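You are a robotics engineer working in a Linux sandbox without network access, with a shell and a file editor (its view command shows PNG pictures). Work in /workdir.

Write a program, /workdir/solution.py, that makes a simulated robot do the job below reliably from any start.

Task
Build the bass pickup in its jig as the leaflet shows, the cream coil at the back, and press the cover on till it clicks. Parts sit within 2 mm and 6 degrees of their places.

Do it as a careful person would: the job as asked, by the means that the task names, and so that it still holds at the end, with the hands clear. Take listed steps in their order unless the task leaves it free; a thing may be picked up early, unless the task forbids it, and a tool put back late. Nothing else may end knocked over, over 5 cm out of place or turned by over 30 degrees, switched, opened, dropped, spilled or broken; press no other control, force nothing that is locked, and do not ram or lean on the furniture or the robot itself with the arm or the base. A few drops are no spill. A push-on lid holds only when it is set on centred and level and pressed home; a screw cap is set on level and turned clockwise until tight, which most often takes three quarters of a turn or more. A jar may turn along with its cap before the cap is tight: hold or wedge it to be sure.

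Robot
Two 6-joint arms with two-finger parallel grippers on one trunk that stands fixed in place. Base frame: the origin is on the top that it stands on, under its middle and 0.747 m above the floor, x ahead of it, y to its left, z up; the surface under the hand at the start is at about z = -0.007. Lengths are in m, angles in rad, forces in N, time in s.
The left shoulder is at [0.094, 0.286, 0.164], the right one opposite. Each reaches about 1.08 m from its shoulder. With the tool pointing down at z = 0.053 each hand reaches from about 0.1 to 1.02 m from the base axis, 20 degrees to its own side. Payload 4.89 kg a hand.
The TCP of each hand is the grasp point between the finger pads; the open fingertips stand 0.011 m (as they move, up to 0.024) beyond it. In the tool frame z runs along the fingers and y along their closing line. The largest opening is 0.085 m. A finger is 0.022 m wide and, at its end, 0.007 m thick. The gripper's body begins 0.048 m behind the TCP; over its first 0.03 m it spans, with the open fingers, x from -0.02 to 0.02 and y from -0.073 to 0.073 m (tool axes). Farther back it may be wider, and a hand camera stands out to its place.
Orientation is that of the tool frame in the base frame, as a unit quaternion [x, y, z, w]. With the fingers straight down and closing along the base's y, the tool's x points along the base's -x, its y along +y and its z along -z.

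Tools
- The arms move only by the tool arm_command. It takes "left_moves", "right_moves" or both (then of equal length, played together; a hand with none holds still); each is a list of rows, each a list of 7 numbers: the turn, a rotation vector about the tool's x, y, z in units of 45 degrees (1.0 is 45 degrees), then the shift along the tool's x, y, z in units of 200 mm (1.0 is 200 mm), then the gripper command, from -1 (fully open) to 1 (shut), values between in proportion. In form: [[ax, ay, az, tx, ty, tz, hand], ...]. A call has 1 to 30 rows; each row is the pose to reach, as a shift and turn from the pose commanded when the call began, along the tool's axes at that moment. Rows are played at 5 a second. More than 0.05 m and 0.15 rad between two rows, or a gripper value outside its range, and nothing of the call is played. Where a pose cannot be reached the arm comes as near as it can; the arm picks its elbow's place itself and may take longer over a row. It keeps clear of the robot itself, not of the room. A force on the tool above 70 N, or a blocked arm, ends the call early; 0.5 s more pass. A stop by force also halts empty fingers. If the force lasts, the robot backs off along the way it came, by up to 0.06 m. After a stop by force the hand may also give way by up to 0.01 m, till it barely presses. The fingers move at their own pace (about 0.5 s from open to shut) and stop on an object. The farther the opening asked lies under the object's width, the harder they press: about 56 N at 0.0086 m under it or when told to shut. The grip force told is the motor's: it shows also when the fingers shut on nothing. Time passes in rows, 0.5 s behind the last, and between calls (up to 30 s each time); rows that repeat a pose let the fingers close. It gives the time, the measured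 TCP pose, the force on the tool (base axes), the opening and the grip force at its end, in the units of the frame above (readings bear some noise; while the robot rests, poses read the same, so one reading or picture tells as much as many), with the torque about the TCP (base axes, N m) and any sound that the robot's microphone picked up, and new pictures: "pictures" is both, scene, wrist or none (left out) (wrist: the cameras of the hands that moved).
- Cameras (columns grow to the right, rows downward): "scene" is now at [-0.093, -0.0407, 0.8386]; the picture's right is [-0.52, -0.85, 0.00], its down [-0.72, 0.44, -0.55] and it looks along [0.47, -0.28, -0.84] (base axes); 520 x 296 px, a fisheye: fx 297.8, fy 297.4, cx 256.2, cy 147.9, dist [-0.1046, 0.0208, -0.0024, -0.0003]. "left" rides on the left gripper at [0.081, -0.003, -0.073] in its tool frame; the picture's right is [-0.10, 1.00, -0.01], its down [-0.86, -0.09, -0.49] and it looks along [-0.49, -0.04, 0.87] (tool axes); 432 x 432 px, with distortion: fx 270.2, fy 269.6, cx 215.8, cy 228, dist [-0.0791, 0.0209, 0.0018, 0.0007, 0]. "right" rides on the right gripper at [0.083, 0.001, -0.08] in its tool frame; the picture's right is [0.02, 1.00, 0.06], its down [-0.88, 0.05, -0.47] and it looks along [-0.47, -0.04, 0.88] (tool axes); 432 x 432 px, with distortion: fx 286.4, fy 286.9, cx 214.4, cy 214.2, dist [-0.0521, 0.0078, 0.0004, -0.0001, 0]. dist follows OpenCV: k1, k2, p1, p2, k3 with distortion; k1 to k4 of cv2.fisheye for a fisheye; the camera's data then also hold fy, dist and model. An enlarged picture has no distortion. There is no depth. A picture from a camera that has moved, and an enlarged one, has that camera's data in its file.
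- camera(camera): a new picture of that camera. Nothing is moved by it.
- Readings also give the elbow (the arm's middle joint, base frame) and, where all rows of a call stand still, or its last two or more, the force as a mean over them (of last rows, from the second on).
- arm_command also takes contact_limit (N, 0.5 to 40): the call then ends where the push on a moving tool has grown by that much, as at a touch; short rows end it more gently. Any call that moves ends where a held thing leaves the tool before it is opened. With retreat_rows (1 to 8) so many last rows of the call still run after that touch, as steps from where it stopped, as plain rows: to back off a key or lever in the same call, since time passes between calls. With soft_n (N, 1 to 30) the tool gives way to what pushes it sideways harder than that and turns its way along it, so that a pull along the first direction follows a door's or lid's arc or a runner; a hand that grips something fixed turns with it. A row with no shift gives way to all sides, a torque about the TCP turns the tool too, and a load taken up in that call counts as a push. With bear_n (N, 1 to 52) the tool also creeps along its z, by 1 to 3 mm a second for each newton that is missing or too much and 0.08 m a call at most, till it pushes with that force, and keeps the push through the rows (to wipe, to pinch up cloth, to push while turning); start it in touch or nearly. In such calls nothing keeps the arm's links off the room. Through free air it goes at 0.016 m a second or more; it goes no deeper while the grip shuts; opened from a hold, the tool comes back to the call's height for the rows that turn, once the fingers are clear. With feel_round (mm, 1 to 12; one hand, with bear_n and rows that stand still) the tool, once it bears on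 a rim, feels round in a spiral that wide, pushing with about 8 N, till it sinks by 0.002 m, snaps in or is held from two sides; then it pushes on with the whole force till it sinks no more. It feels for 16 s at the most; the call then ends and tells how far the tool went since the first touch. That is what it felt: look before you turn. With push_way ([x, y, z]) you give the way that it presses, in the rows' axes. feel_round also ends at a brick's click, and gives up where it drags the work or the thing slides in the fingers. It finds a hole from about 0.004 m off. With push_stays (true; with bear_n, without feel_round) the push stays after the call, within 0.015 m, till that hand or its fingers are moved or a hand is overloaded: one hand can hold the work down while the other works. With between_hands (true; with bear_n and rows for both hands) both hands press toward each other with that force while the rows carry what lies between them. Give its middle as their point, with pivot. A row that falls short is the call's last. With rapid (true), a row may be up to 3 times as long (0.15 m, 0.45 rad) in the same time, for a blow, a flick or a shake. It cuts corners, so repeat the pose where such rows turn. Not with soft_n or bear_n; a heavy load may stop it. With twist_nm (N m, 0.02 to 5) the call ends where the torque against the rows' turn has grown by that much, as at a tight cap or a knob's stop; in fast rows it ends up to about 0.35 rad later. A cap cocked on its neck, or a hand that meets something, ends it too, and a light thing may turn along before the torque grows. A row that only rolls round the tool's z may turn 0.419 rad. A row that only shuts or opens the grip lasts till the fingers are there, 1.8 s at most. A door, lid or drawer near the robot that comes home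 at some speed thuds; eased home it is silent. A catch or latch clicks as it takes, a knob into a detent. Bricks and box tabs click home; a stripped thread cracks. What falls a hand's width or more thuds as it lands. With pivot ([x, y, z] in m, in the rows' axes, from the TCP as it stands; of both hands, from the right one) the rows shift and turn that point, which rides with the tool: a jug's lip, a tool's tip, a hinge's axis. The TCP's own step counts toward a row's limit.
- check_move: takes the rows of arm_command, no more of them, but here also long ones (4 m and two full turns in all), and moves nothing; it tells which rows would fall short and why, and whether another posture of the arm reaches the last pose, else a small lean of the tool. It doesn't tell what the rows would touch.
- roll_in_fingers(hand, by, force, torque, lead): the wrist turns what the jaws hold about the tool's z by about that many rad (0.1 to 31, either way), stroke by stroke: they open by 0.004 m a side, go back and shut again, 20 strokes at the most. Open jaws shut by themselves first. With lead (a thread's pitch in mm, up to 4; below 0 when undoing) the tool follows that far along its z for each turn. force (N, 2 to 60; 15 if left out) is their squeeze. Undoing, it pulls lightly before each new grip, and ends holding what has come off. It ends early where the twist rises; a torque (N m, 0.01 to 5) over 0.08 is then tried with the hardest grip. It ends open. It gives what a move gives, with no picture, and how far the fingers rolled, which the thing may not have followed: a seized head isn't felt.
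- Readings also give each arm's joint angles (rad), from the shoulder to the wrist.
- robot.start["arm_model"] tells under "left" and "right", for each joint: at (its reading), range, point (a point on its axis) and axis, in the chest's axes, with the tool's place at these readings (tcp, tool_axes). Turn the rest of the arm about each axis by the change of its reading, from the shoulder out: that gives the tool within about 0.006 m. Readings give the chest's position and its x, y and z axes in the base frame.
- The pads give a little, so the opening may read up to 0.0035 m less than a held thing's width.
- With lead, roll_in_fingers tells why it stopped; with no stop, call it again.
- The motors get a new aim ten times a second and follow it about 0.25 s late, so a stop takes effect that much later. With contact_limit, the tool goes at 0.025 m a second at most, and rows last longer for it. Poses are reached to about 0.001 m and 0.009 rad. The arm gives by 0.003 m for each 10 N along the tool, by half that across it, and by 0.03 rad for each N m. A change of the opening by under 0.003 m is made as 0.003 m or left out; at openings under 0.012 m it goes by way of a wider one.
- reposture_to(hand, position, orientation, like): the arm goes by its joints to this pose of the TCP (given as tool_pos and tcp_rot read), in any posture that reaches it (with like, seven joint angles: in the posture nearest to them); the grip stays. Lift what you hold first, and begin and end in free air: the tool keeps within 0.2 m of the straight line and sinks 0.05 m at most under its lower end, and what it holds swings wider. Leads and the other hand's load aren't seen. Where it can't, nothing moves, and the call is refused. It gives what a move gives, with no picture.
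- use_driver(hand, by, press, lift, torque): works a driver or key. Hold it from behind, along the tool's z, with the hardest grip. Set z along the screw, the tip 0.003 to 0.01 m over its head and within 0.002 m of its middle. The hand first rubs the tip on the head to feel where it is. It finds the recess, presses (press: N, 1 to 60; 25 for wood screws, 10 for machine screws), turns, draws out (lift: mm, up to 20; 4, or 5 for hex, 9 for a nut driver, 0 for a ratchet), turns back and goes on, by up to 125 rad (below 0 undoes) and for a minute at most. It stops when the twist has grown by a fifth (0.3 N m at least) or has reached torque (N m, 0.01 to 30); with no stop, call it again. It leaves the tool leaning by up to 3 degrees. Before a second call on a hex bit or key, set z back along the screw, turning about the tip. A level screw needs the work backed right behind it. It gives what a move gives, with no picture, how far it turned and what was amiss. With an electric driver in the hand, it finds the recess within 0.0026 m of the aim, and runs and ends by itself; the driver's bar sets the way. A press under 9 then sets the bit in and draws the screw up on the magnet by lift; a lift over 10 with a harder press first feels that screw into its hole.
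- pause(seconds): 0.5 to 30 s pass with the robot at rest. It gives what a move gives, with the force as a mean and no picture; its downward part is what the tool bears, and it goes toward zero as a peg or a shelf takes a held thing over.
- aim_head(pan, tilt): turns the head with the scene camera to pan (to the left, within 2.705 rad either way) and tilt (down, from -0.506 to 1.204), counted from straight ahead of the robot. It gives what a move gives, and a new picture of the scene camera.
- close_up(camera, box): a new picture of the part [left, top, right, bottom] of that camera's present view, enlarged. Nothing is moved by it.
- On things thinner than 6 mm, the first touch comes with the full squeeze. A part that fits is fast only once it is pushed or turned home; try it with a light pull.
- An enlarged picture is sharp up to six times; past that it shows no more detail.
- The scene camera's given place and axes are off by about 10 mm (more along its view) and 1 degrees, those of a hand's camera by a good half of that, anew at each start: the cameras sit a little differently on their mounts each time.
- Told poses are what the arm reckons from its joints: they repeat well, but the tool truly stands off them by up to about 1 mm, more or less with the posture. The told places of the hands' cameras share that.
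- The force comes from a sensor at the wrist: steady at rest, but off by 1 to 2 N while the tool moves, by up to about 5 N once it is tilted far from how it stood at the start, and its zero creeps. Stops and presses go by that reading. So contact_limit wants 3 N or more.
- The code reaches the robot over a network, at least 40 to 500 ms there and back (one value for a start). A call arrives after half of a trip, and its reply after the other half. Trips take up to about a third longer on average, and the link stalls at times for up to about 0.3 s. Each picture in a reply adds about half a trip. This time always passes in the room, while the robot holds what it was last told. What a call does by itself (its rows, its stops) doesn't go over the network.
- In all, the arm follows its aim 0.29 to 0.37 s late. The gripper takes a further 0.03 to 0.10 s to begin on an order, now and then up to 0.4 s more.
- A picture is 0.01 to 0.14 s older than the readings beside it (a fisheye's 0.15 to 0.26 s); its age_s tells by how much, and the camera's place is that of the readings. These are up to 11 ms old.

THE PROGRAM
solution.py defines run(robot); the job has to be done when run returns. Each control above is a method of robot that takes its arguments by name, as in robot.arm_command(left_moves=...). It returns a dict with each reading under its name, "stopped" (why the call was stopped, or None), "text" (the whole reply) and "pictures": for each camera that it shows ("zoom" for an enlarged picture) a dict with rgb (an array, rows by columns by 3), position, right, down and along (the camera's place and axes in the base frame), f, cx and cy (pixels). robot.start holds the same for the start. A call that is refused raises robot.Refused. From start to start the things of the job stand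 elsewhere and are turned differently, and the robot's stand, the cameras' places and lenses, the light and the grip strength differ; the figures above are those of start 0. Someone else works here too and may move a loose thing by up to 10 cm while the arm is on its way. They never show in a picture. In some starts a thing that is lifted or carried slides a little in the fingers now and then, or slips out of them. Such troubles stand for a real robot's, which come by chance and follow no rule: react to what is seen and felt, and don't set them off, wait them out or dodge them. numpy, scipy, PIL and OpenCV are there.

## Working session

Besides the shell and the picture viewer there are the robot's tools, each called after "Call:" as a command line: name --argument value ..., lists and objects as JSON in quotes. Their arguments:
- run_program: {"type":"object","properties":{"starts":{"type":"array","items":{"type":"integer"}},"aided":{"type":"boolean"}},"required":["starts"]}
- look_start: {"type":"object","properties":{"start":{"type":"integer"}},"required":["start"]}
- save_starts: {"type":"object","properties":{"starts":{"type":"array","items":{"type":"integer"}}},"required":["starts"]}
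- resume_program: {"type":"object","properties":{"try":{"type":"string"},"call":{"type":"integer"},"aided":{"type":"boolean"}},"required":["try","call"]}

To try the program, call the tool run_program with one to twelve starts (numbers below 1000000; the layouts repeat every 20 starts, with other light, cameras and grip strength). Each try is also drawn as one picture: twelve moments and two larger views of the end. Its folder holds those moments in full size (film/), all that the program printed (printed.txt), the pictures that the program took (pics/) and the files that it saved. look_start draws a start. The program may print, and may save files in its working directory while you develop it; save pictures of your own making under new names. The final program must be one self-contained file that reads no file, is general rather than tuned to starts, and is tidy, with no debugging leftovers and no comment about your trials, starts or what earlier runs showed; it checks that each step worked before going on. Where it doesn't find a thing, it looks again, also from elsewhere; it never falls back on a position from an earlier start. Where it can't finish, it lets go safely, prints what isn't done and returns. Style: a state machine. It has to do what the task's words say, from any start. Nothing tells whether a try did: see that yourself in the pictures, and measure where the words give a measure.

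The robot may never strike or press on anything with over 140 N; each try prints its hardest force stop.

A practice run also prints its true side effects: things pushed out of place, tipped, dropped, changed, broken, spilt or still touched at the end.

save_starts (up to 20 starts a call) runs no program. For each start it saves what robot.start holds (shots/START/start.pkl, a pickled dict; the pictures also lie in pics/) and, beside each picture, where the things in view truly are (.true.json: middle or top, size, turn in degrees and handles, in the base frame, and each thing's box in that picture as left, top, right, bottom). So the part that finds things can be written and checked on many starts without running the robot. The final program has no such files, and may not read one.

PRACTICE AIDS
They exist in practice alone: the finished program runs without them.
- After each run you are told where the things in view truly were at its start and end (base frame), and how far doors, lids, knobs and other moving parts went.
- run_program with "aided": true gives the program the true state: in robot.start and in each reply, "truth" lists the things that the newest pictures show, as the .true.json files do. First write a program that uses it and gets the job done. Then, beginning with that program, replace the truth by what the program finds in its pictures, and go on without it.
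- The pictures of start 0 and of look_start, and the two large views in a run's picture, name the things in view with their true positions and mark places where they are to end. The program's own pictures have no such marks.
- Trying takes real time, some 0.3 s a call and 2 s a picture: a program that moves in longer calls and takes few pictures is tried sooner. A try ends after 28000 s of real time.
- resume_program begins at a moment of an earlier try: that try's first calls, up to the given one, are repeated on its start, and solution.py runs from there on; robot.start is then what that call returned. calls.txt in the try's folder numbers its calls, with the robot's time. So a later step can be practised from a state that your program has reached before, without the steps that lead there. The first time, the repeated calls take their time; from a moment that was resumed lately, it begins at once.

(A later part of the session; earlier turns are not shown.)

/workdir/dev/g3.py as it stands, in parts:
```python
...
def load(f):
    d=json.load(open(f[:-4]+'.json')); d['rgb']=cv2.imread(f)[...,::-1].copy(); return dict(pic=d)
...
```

View /workdir/start0/pics/000_scene.png

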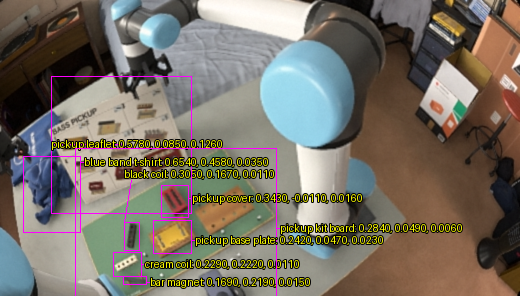

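```bash
cd /workdir && cat solution.py && cat dev/mos.py && cat mont.py && ls runs/007_start1 runs/007_start1/pics && cat runs/007_start1/pics/*zoom.json | head -60; ls shots shots/* | head -40
```

```text
import numpy as np, pickle, cv2
from scipy.spatial.transform import Rotation as Rot
DOWN=np.diag([-1.,1,-1])
def rz(a): return Rot.from_rotvec([0,0,a]).as_matrix()
def down(yaw,pitch=0,roll=0): return rz(yaw)@DOWN@Rot.from_rotvec([roll,pitch,0]).as_matrix()
LOG=[]
class Arm:
    def __init__(s,robot,side):
        s.robot=robot; s.side=side; s.g=-1; s.take(robot.start); s.cp=s.p.copy(); s.cR=s.R.copy()
    def take(s,r):
        s.r=r; s.p=np.array(r[s.side+'_tool_pos']); s.R=Rot.from_quat(r[s.side+'_tcp_rot']).as_matrix()
    def go(s,p=None,R=None,g=None,step=0.04,hold=0,**kw):
        p=s.cp if p is None else np.array(p,float); R=s.cR if R is None else R
        if g is not None: s.g=g
        d=s.cR.T@(p-s.cp); w=Rot.from_matrix(s.cR.T@R).as_rotvec()
        n=max(1,int(np.ceil(max(np.linalg.norm(d)/step,np.linalg.norm(w)/0.14))))
        rows=[[*(w*k/n/(np.pi/4)),*(d*k/n/0.2),s.g] for k in list(range(1,n+1))+[n]*hold]
        r=s.robot.arm_command(**{s.side+'_moves':[[float(x) for x in q] for q in rows]},**kw)
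        s.take(r); s.cp=p; s.cR=R
        print('go',s.side,np.round(p,4),'err mm',np.round((s.p-p)*1e3,2),'mrad',np.round(Rot.from_matrix(s.R@R.T).as_rotvec()*1e3,1),'F',r[s.side+'_force'],'M',r[s.side+'_moment'],'open',r[s.side+'_opening'],r[s.side+'_gripper_force'],'t',r['time_s'],r['stopped'],r[s.side+'_joint angles'])
        if r['stopped']: print(r['text']); s.cp=s.p.copy(); s.cR=s.R.copy()
        return r
    def cam(s,tag=''):
        r=s.robot.camera(camera=s.side); s.pic=r['pictures'][s.side]
        s.tc=s.R.T@(s.pic['position']-s.p); s.Rc=s.R.T@np.array([s.pic['right'],s.pic['down'],s.pic['along']]).T
        LOG.append(dict(tag=tag,pic=s.pic,p=s.p,R=s.R,side=s.side,truth=r.get('truth'),opening=s.r[s.side+'_opening']))
        return r
    def zoom(s,P,size,tag=''):
        c=s.pic; q=(s.R@s.Rc).T@(np.array(P)-s.p-s.R@s.tc)
        K=np.array([[c['f'],0,c['cx']],[0,c['fy'],c['cy']],[0,0,1]])
        u,v=cv2.projectPoints(q.reshape(1,3),np.zeros(3),np.zeros(3),K,np.array(c['dist']))[0].ravel()
        w=c['f']*size/2/q[2]
        u=np.clip(u,w,432-w); v=np.clip(v,w,432-w)
        box=[int(u-w),int(v-w),int(u+w),int(v+w)]
        r=s.robot.close_up(camera=s.side,box=box); z=r['pictures']['zoom']
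        print('zoom',tag,box,r['text'],{k:(v if k!='rgb' else v.shape) for k,v in z.items()})
        LOG.append(dict(tag=tag,pic=z,p=s.p,R=s.R,side=s.side,truth=r.get('truth'),box=box,opening=s.r[s.side+'_opening']))
        return r
def thing(r,name): return [t for t in r['truth'] if t['name']==name]
def path(A,poses,**kw):
    rows=[[*(Rot.from_matrix(A.cR.T@R).as_rotvec()/(np.pi/4)),*(A.cR.T@(p-A.cp)/0.2),A.g] for p,R in poses]
    r=A.robot.arm_command(**{A.side+'_moves':[[float(x) for x in q] for q in rows]},**kw); A.take(r); A.cp,A.cR=poses[-1]
    print('path',A.p,A.cp,r[A.side+'_joint angles'],r['stopped'])
    return r
def park(A):
    sg=1 if A.side=='left' else -1
    b=np.array([0.06,0.42*sg,0])
    A.go([A.p[0],A.p[1],max(A.p[2],0.36)],down(0))
    d=A.cp-b; r0=np.hypot(*d[:2]); a0=np.arctan2(d[1],d[0]); a1=sg*1.4
    path(A,[(b+[(r0+(0.46-r0)*t)*np.cos(a0+(a1-a0)*t),(r0+(0.46-r0)*t)*np.sin(a0+(a1-a0)*t),d[2]],down(t*a1)) for t in np.arange(1,31)/30])
def check(A,p,R):
    row=[*(Rot.from_matrix(A.cR.T@R).as_rotvec()/(np.pi/4)),*(A.cR.T@(np.array(p)-A.cp)/0.2),A.g]
    r=A.robot.check_move(**{A.side+'_moves':[[float(x) for x in row]]}); r.pop('truth',0); print('check',p,r)
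def G(w): return 1-2*w/0.085
def run(robot):
    A=Arm(robot,'right'); B=Arm(robot,'left')
    print('START',A.p,B.p,robot.start['right_tcp_rot'],robot.start['left_tcp_rot'],robot.start['right_joint angles'],robot.start['left_joint angles'],robot.start['chest position'],robot.start['arm_model']['left']['point'][0])
    park(A); park(B)
    r=robot.aim_head(pan=0,tilt=1.1)
    p=r['pictures']['scene']; LOG.append(dict(tag='scene',pic=p,truth=r['truth']))
    def proj(P):
        R=np.array([p['right'],p['down'],p['along']])
        q=(np.array(P)-p['position'])@R.T
        K=np.array([[p['f'],0,p['cx']],[0,p.get('fy',p['f']),p['cy']],[0,0,1]])
        f=cv2.fisheye.projectPoints if p.get('model')=='fisheye' else cv2.projectPoints
        return f(q.reshape(-1,1,3),np.zeros(3),np.zeros(3),K,np.array(p.get('dist',np.zeros(4))))[0].reshape(-1,2)
    def z(tag,c,h):
        uv=proj([np.array(c)+[a*h,b*h,0] for a in(-1,1) for b in (-1,1)])
        box=[int(v) for v in np.r_[np.maximum(uv.min(0),0),np.minimum(uv.max(0),[520,296])]]
        r=robot.close_up(camera='scene',box=box); LOG.append(dict(tag=tag,pic=r['pictures']['zoom'],truth=r['truth'],box=box,c=c)); print(tag,box,r['text'])
    for x in (0.13,0.43):
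        for y in (0.3,0,-0.3): z('tile',[x,y,0],0.16)
    T=[t for e in LOG for t in e['truth']]
    z('leaflet',[t for t in T if t['name']=='pickup leaflet'][0]['centre'],0.2)
    pickle.dump(LOG,open('log.pkl','wb'))
    print(' '*1500)
import numpy as np, cv2, json, glob
def load(f):
    d=json.load(open(f[:-4]+'.json')); d['rgb']=cv2.imread(f)[...,::-1].copy(); return d
ims=[]
for s in [0,1,2,3,4,5,6,7,8,9,20,21]:
    xs=np.arange(0.6,-0.03,-0.0018); ys=np.arange(0.47,-0.47,-0.0018)
    P=np.stack([*np.meshgrid(xs,ys,indexing='ij'),np.full((len(xs),len(ys)),0.01)],-1)
    out=np.zeros(P.shape,np.uint8)
    for f in sorted(glob.glob(f'../runs/007_start{s}/pics/*zoom.png')):
        d=load(f); q=(P-d['position'])@np.array([d['right'],d['down'],d['along']]).T
        u=(q[...,0]/q[...,2]*d['f']+d['cx']).astype('f'); v=(q[...,1]/q[...,2]*d['f']+d['cy']).astype('f')
        m=(u>0)&(u<519)&(v>0)&(v<519); out[m]=cv2.remap(cv2.GaussianBlur(d['rgb'],(0,0),.8),u,v,1)[m]
    cv2.putText(out,str(s),(5,20),0,0.7,(255,255,0),2); ims.append(out)
cv2.imwrite('../pics/m.png',np.vstack([np.hstack(ims[i:i+3]) for i in range(0,12,3)])[...,::-1])
import sys,glob
from PIL import Image, ImageDraw
out=sys.argv[1]; cols=int(sys.argv[2]); size=int(sys.argv[3]); fs=sys.argv[4:]
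rows=(len(fs)+cols-1)//cols
W=Image.new('RGB',(cols*size,rows*size))
for i,f in enumerate(fs):
    im=Image.open(f).convert('RGB'); s=size/max(im.size)
    im=im.resize((int(im.size[0]*s),int(im.size[1]*s)),Image.BICUBIC)
    ImageDraw.Draw(im).text((2,2),'/'.join(f.split('/')[-3:]).replace('pics/',''),fill=(255,255,0))
    W.paste(im,((i%cols)*size,(i//cols)*size))
W.save(out)
runs/007_start1:
calls.txt
film
film.png
pics
printed.txt
solution.py

runs/007_start1/pics:
000_left.json
000_left.png
000_right.json
000_right.png
000_scene.json
000_scene.png
007_scene.json
007_scene.png
008_zoom.json
008_zoom.png
009_zoom.json
009_zoom.png
010_zoom.json
010_zoom.png
011_zoom.json
011_zoom.png
012_zoom.json
012_zoom.png
013_zoom.json
013_zoom.png
{"position": [-0.09, -0.0001, 0.8308], "right": [-0.001, -1.0, 0.0], "down": [-0.8909, 0.0009, -0.4543], "along": [0.4543, -0.0004, -0.8909], "f": 1138.6, "cx": 696.3, "cy": -33.8, "age_s": 0.232}{"position": [-0.09, -0.0001, 0.8308], "right": [-0.001, -1.0, 0.0], "down": [-0.8909, 0.0009, -0.4543], "along": [0.4543, -0.0004, -0.8909], "f": 1252.3, "cx": 262.2, "cy": -28.0, "age_s": 0.236}{"position": [-0.09, -0.0001, 0.8308], "right": [-0.001, -1.0, 0.0], "down": [-0.8909, 0.0009, -0.4543], "along": [0.4543, -0.0004, -0.8909], "f": 1144.8, "cx": -173.7, "cy": -34.5, "age_s": 0.249}{"position": [-0.09, -0.0001, 0.8308], "right": [-0.001, -1.0, 0.0], "down": [-0.8909, 0.0009, -0.4543], "along": [0.4543, -0.0004, -0.8909], "f": 1335.3, "cx": 698.8, "cy": 376.3, "age_s": 0.233}{"position": [-0.09, -0.0001, 0.8308], "right": [-0.001, -1.0, 0.0], "down": [-0.8909, 0.0009, -0.4543], "along": [0.4543, -0.0004, -0.8909], "f": 1439.8, "cx": 265.1, "cy": 374.2, "age_s": 0.247}{"position": [-0.09, -0.0001, 0.8308], "right": [-0.001, -1.0, 0.0], "down":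 [-0.8909, 0.0009, -0.4543], "along": [0.4543, -0.0004, -0.8909], "f": 1338.6, "cx": -174.4, "cy": 376.6, "age_s": 0.25}shots:
0
1
2
3
4
5
6
7

shots/0:
pics
start.pkl

shots/1:
pics
start.pkl

shots/2:
pics
start.pkl

shots/3:
pics
start.pkl

shots/4:
pics
start.pkl

shots/5:
pics
start.pkl

shots/6:
pics
start.pkl

shots/7:
pics
```

```bash
cd /workdir && cat dev/g2.py dev/g3.py; python -c "
import pickle
s=pickle.load(open('shots/1/start.pkl','rb'))
for k,v in s.items():
    if k not in('pictures','text'): print(k,v)
for k,v in s['pictures'].items(): print(k,{a:b for a,b in v.items() if a!='rgb'})
"
```

```text
from geo import *
L=pickle.load(open('../runs/004_start0/log.pkl','rb'))
vs=[V(e) for e in L if e['tag']=='jig']
par,cal=pickle.load(open('g1.pkl','rb'))
par.update(s1=40,hs=4.5)
par,cal,ex=fit(vs,jig,par,list(par),[4,3,2],cal,True,True); show(par); print(cal)
R=rz(par['yaw']);t=np.array([par['x'],par['y'],par['z']])
ims=[]
for v in [vs[1],vs[5],vs[9],vs[10]]:
    c=v.proj(np.array([-36,0,8])@R.T+t) if v is not vs[9] else v.proj(np.array([36,0,8])@R.T+t)
    k=3.;M=np.array([[k,0,200-k*c[0]],[0,k,200-k*c[1]]]); im=cv2.warpAffine(v.rgb,M,(400,400),flags=cv2.INTER_CUBIC)
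    for su in(-1,1):
      for sv in(-1,1):
        P=np.vstack([circ(su*36.1,sv*11,6.9,1.2,8),circ(su*36.1,sv*11,12.7,.01,1)])[:,:3]
        for p in v.proj(P@R.T+t): cv2.circle(im,tuple(np.round((M@np.r_[p,1])*8).astype(int)),6,(0,255,255),-1,cv2.LINE_AA,3)
    ims.append(im)
cv2.imwrite('../pics/m2.png',np.hstack(ims)[...,::-1])
def coil(q):
    l,w=q['l'],q['w']
    E=[rect(-l,l,-w,w,0,25,8),rect(-l,l,-w,w,-q['h'],25,8),rect(-l,l,-w,w,-q['t'],25,8)]
    for s in(-1,1): E+=[circ(s*q['a'],0,0,q['r'],20),circ(s*q['b'],0,0,q['r'],20),circ(s*q['c'],0,0,q['rp'],10)]
    return np.vstack(E),[(-l,l,-w,w,-q['h'],0)]
def cover(q):
    l,w=q['l'],q['w']
    E=[rect(-l,l,-w,w,0,25,12),rect(-l,l,-w,w,-q['h'],25,12),posts(-l,l,-w,w,0,-q['h'],6)]
    for s in(-1,1): E+=[rect(-q['a'],q['a'],s*q['b'],s*q['c'],0,20,5)]
    return np.vstack(E),[(-l,l,-w,w,-q['h'],0)]
def mag(q):
    l,w=q['l'],q['w']
    E=[rect(-l,l,-w,w,0,25,6),rect(-l,l,-w,w,-q['h'],25,6),posts(-l,l,-w,w,0,-q['h'],3)]
    return np.vstack(E),[(-l,l,-w,w,-q['h'],0)]
C=dict(l=39.5,w=10.3,h=12.7,t=1.3,a=8.8,b=26.4,c=36,r=4.9,rp=1.8)
out=[]
for tag,m,p in [('black coil',coil,dict(x=305,y=167.5,z=17.5,yaw=np.radians(-32),**C)),('cream coil',coil,dict(x=229,y=222.5,z=17.5,yaw=np.radians(-87),**C)),
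  ('pickup cover',cover,dict(x=343,y=-10.5,z=28,yaw=np.radians(-175),l=43.5,w=24.5,h=23,a=32,b=5,c=16.5)),('bar magnet',mag,dict(x=169,y=219.5,z=18.3,yaw=np.radians(-121),l=35,w=5.5,h=7))]:
    vs=[V(e) for e in L if e['tag']==tag]
    p,_,_=fit(vs,m,p,['x','y','z','yaw'],[8,5],cal)
    p,_,ex=fit(vs,m,p,list(p),[5,3,2],cal,False,True); print(tag);show(p); out+=vs[1:4:2]
draw(out,'../pics/m.png',4,0.92)
from geo import *
import geo, json, glob
L=pickle.load(open('../runs/006_start0/log.pkl','rb'))
cal=np.array([-2.534,-1.83,1.391,2.35,-9.315,-3.059])
vs=[V(e) for e in L if e['tag'] in('poletop','poleobl','polepre')]
out=[]
for k,(x,y) in enumerate([(224.8,149.8),(143.8,128.8),(295.1,-73.6)]):
    v3=vs[3*k:3*k+3]; d=v3[2].t0[:2]-[x,y]; yaw=np.arctan2(d[1],d[0])
    def pole(q):
        a=circ(0,0,-q['c'],q['R'],32); b=circ(0,0,-q['b'],q['R'],32)
        return np.vstack([circ(0,0,0,q['r'],32),a[a[:,0]>0],b[b[:,0]>0],line([.2,q['R'],-2],[.2,q['R'],-21],10),line([.2,-q['R'],-2],[.2,-q['R'],-21],10)]),[]
    p=dict(x=x,y=y,z=28.2,yaw=yaw,r=3.5,R=4.4,c=1.3,b=22)
    p,_,_=fit(v3,pole,p,['x','y','z'],[10,6,4],cal)
    p,_,_=fit(v3,pole,p,['x','y','z','r','R','c','b'],[6,4,3,2],cal,False,True);show(p); out+=v3[2:]
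L=pickle.load(open('../runs/005_start0/log.pkl','rb'))
def mag(q):
    l,w=q['l'],q['w']
    E=[rect(-l,l,-w,w,0,25,6),rect(-l,l,-w,w,-q['h'],25,6),posts(-l,l,-w,w,0,-q['h'],3)]
    return np.vstack(E),[(-l,l,-w,w,-q['h'],0)]
L4=pickle.load(open('../runs/004_start0/log.pkl','rb'))
v3=[V(e) for e in L if e['tag']=='magnetpre']+[V(e) for e in L4 if e['tag']=='bar magnet']
p=dict(x=168.8,y=219.9,z=18.0,yaw=-2.104,l=35.1,w=5.5,h=7)
p,_,_=fit(v3,mag,p,['x','y','yaw'],[4,3],cal);p,_,_=fit(v3,mag,p,list(p),[3,2],cal);show(p); out+=v3[:1]
draw(out,'../pics/m2.png',4,0.9)
def load(f):
    d=json.load(open(f[:-4]+'.json')); d['rgb']=cv2.imread(f)[...,::-1].copy(); return dict(pic=d)
vs=[V(load(f)) for f in sorted(glob.glob('../runs/007_start0/pics/*zoom.png'))]
par,_=pickle.load(open('g1.pkl','rb')); par.update(s1=40,hs=6.9,x=232,y=48)
best=None
par,_,_=fit(vs[1:2],jig,par,['x','y','yaw'],[20,12,8,5,3],np.zeros(6)); par,_,_=fit(vs[1:2],jig,par,['x','y','z','yaw'],[3,2,2],np.zeros(6));show(par)
s=.9756
us=np.arange(-320,320,.4); ws=np.arange(215,-130,-.4)
U,W=np.meshgrid(us,ws); P=np.stack([U*s,W*s,U*0-13.6],-1)@rz(par['yaw']).T+[par['x'],par['y'],par['z']]
im=np.zeros(P.shape,np.uint8)
for v in vs[::-1]:
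    q=v.proj(P).astype('f'); m=((q>0)&(q<519)).all(-1); im[m]=cv2.remap(v.rgb,q[...,0],q[...,1],1)[m]
for u in range(-300,301,50):
    for w in range(-100,201,50): cv2.drawMarker(im,(int((u+320)/.4),int((215-w)/.4)),(255,255,0),0,8)
cv2.imwrite('../pics/m.png',im[...,::-1])
stopped None
time_s 0.0
left_tool_pos [0.5318, 0.1783, 0.2698]
left_tcp_rot [0.001, 1.0, 0.0, -0.001]
left_force [0.1, -0.1, -0.1]
left_moment [0.01, 0.01, -0.01]
left_opening 0.0852
left_gripper_force 0.0
left_joint angles [0.218, 0.066, 0.0, 1.7, 1.766, 1.571, 0.216]
left_elbow [0.0857, 0.4068, 0.5878]
right_tool_pos [0.5107, -0.2329, 0.2542]
right_tcp_rot [0.0, 1.0, -0.001, 0.001]
right_force [0.0, 0.0, -0.2]
right_moment [-0.01, 0.0, 0.0]
right_opening 0.0852
right_gripper_force 0.1
right_joint angles [0.117, -0.028, 0.0, 1.836, 1.812, 1.573, 0.117]
right_elbow [0.0482, -0.414, 0.589]
chest position [0.0, 0.0001, 0.1641]
chest axes [[1.0, 0.0, 0.0], [0.0, 1.0, 0.0], [0.0, 0.0, 1.0]]
head pan, tilt [0.524, 1.072]
arm_model {'left': {'at': [0.21764, 0.06702, 0.00017, 1.69943, 1.7654, 1.5701, 0.2166], 'range': [[-2.96706, 2.96706], [-1.65806, 1.95477], [0.0, 0.0], [0.03491, 2.86234], [-1.15192, 4.76475], [-2.96706, 2.96706], [-3.05433, 3.05433]], 'point': [[0.06, 0.42, 0.0], [0.0302, 0.2853, 0.0], [0.0302, 0.2853, 0.0], [0.0863, 0.407, 0.4241], [0.4617, 0.324, 0.3479], [0.4343, 0.2, 0.3479], [0.5318, 0.1783, 0.2478]], 'axis': [[0.0, 0.0, -1.0], [0.216, 0.9764, 0.0], [0.0, 0.0, 0.0], [0.216, 0.9764, 0.0], [-0.216, -0.9764, 0.0], [0.9764, -0.216, -0.0009], [0.001, 0.0005, 1.0]], 'slides': [False, False, False, False, False, False, False], 'tcp': [0.5317, 0.1783, 0.1058], 'tool_axes': [[-1.0, 0.0011, 0.001], [0.0011, 1.0, -0.0005], [-0.001, -0.0005, -1.0]]}, 'right': {'at': [0.11624, -0.02723, 0.0, 1.83696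, 1.81078, 1.57202, 0.11606], 'range': [[-2.96706, 2.96706], [-1.65806, 1.95477], [0.0, 0.0], [0.03491, 2.86234], [-1.15192, 4.76475], [-2.96706, 2.96706], [-3.05433, 3.05433]], 'point': [[0.06, -0.42, 0.0], [0.044, -0.2829, 0.0], [0.044, -0.2829, 0.0], [0.0477, -0.4144, 0.4249], [0.426, -0.3702, 0.3321], [0.4113, -0.2441, 0.3321], [0.5107, -0.2326, 0.2322]], 'axis': [[0.0, 0.0, 1.0], [-0.1159, 0.9933, 0.0], [0.0, 0.0, 0.0], [-0.1159, 0.9933, 0.0], [0.1159, -0.9933, 0.0], [-0.9933, -0.1159, -0.0011], [0.0013, -0.0011, -1.0]], 'slides': [False, False, False, False, False, False, False], 'tcp': [0.5109, -0.2328, 0.0902], 'tool_axes': [[-1.0, 0.0, -0.0013], [0.0, 1.0, -0.0011], [0.0013, -0.0011, -1.0]]}}
scene {'position': array([-0.0975,  0.0361,  0.8327]), 'right': array([ 0.5003, -0.8658,  0.    ]), 'down': array([-0.7604, -0.4394, -0.4783]), 'along': array([ 0.4141,  0.2393, -0.8782]), 'f': 286.7, 'cx': 252.0, 'cy': 144.3, 'fy': 286.3, 'dist': array([-1.095e-01, -2.000e-04,  8.000e-04, -1.000e-04]), 'model': 'fisheye', 'age_s': 0.243}
right {'position': array([ 0.4268, -0.2349,  0.3326]), 'right': array([-0.0409,  0.9991, -0.0111]), 'down': array([0.9316, 0.0421, 0.3611]), 'along': array([ 0.3613,  0.0044, -0.9325]), 'f': 259.5, 'cx': 218.7, 'cy': 203.0, 'fy': 260.6, 'dist': array([-0.0634,  0.0191,  0.0008, -0.0006,  0.    ]), 'model': 'radial', 'age_s': 0.025}
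left {'position': array([0.4517, 0.1779, 0.343 ]), 'right': array([-0.0467,  0.9985,  0.0292]), 'down': array([0.8682, 0.0261, 0.4956]), 'along': array([ 0.494 ,  0.0486, -0.8681]), 'f': 256.6, 'cx': 203.0, 'cy': 210.6, 'fy': 257.3, 'dist': array([-0.0302,  0.0096, -0.0018, -0.0015,  0.    ]), 'model': 'radial', 'age_s': 0.048}
```

```bash
cd /workdir/dev && python mos.py
```

```text
(no output)
```

View /workdir/pics/m.png

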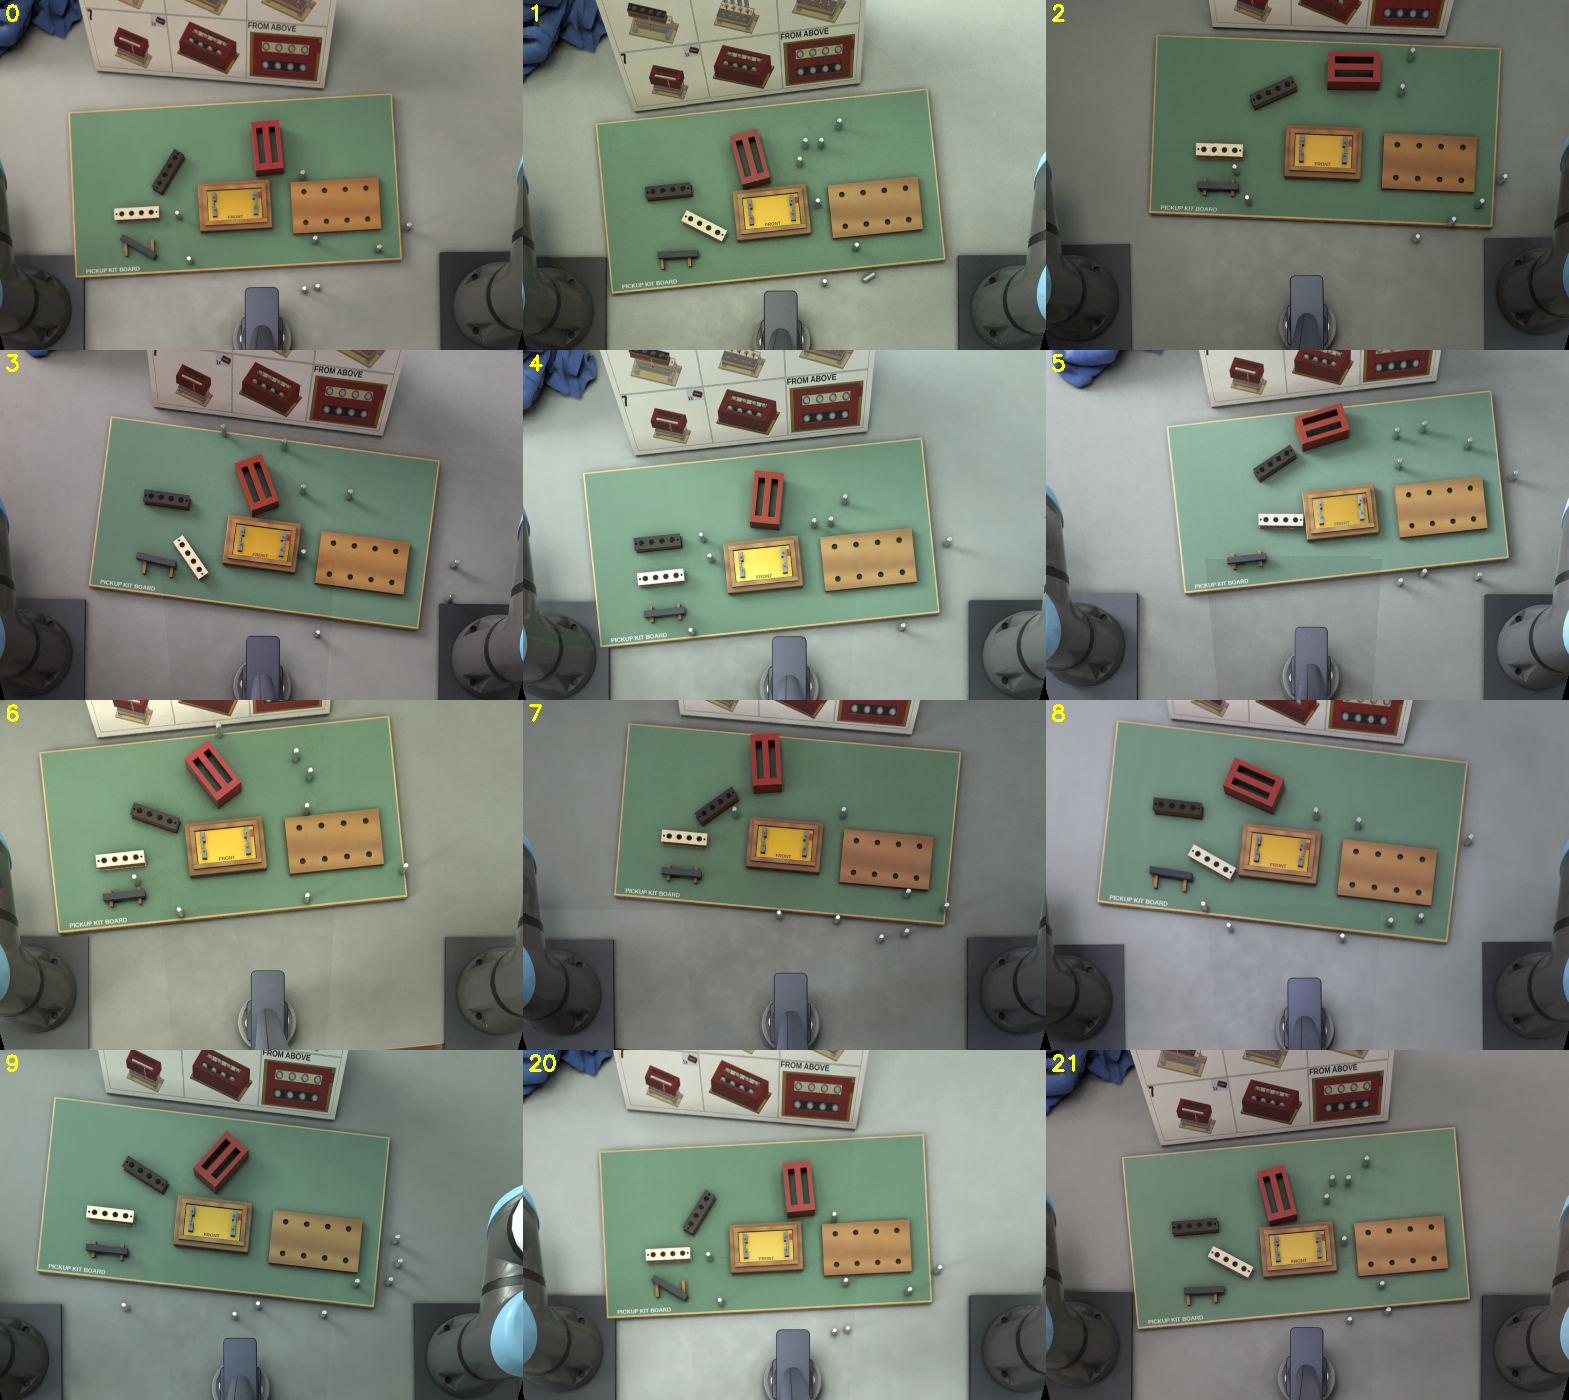

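```bash
cd /workdir && python - <<'E'
import pickle,cv2,numpy as np
ims=[]
for r in ('005','006'):
    L=pickle.load(open(f'runs/{r}_start0/log.pkl','rb'))
    print([ (i,e['tag']) for i,e in enumerate(L)])
    seen=set()
    for e in L:
        t=e['tag']
        if t in seen or not t: continue
        if any(t.endswith(k) for k in('pre','over','done','top','obl')):
            seen.add(t); im=cv2.resize(e['pic']['rgb'],(300,300),interpolation=cv2.INTER_AREA); cv2.putText(im,t,(4,16),0,.55,(255,255,0),1); ims.append(im)
while len(ims)%5: ims.append(ims[0]*0)
cv2.imwrite('pics/m.png',np.vstack([np.hstack(ims[i:i+5]) for i in range(0,len(ims),5)])[...,::-1])
E
```

```text
[(0, ''), (1, 'finger'), (2, 'finger'), (3, 'finger'), (4, 'finger'), (5, 'finger'), (6, 'magnetpre'), (7, 'magnetgrip'), (8, 'magnetlift'), (9, 'magnetover'), (10, 'magnetin'), (11, 'magnetdone'), (12, 'creampre'), (13, 'creamgrip'), (14, 'creamlift'), (15, 'creamover'), (16, 'creamin'), (17, 'creamdone'), (18, 'blackpre'), (19, 'blackgrip'), (20, 'blacklift'), (21, 'blackover'), (22, 'blackin'), (23, 'blackdone')]
[(0, ''), (1, 'poletop'), (2, 'poleobl'), (3, 'polepre'), (4, 'polegrip'), (5, 'polelift'), (6, 'poleover'), (7, 'polein'), (8, 'poledone'), (9, 'poletop'), (10, 'poleobl'), (11, 'polepre'), (12, 'polegrip'), (13, 'polelift'), (14, 'poleover'), (15, 'polein'), (16, 'poledone'), (17, 'poletop'), (18, 'poleobl'), (19, 'polepre'), (20, 'polegrip'), (21, 'polelift'), (22, 'poleover'), (23, 'polein'), (24, 'poledone'), (25, 'coverobl'), (26, 'coverpre'), (27, 'covergrip'), (28, 'coverlift'), (29, 'coverover'), (30, 'coverin'), (31, 'coverdone'), (32, 'coverdone')]
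```

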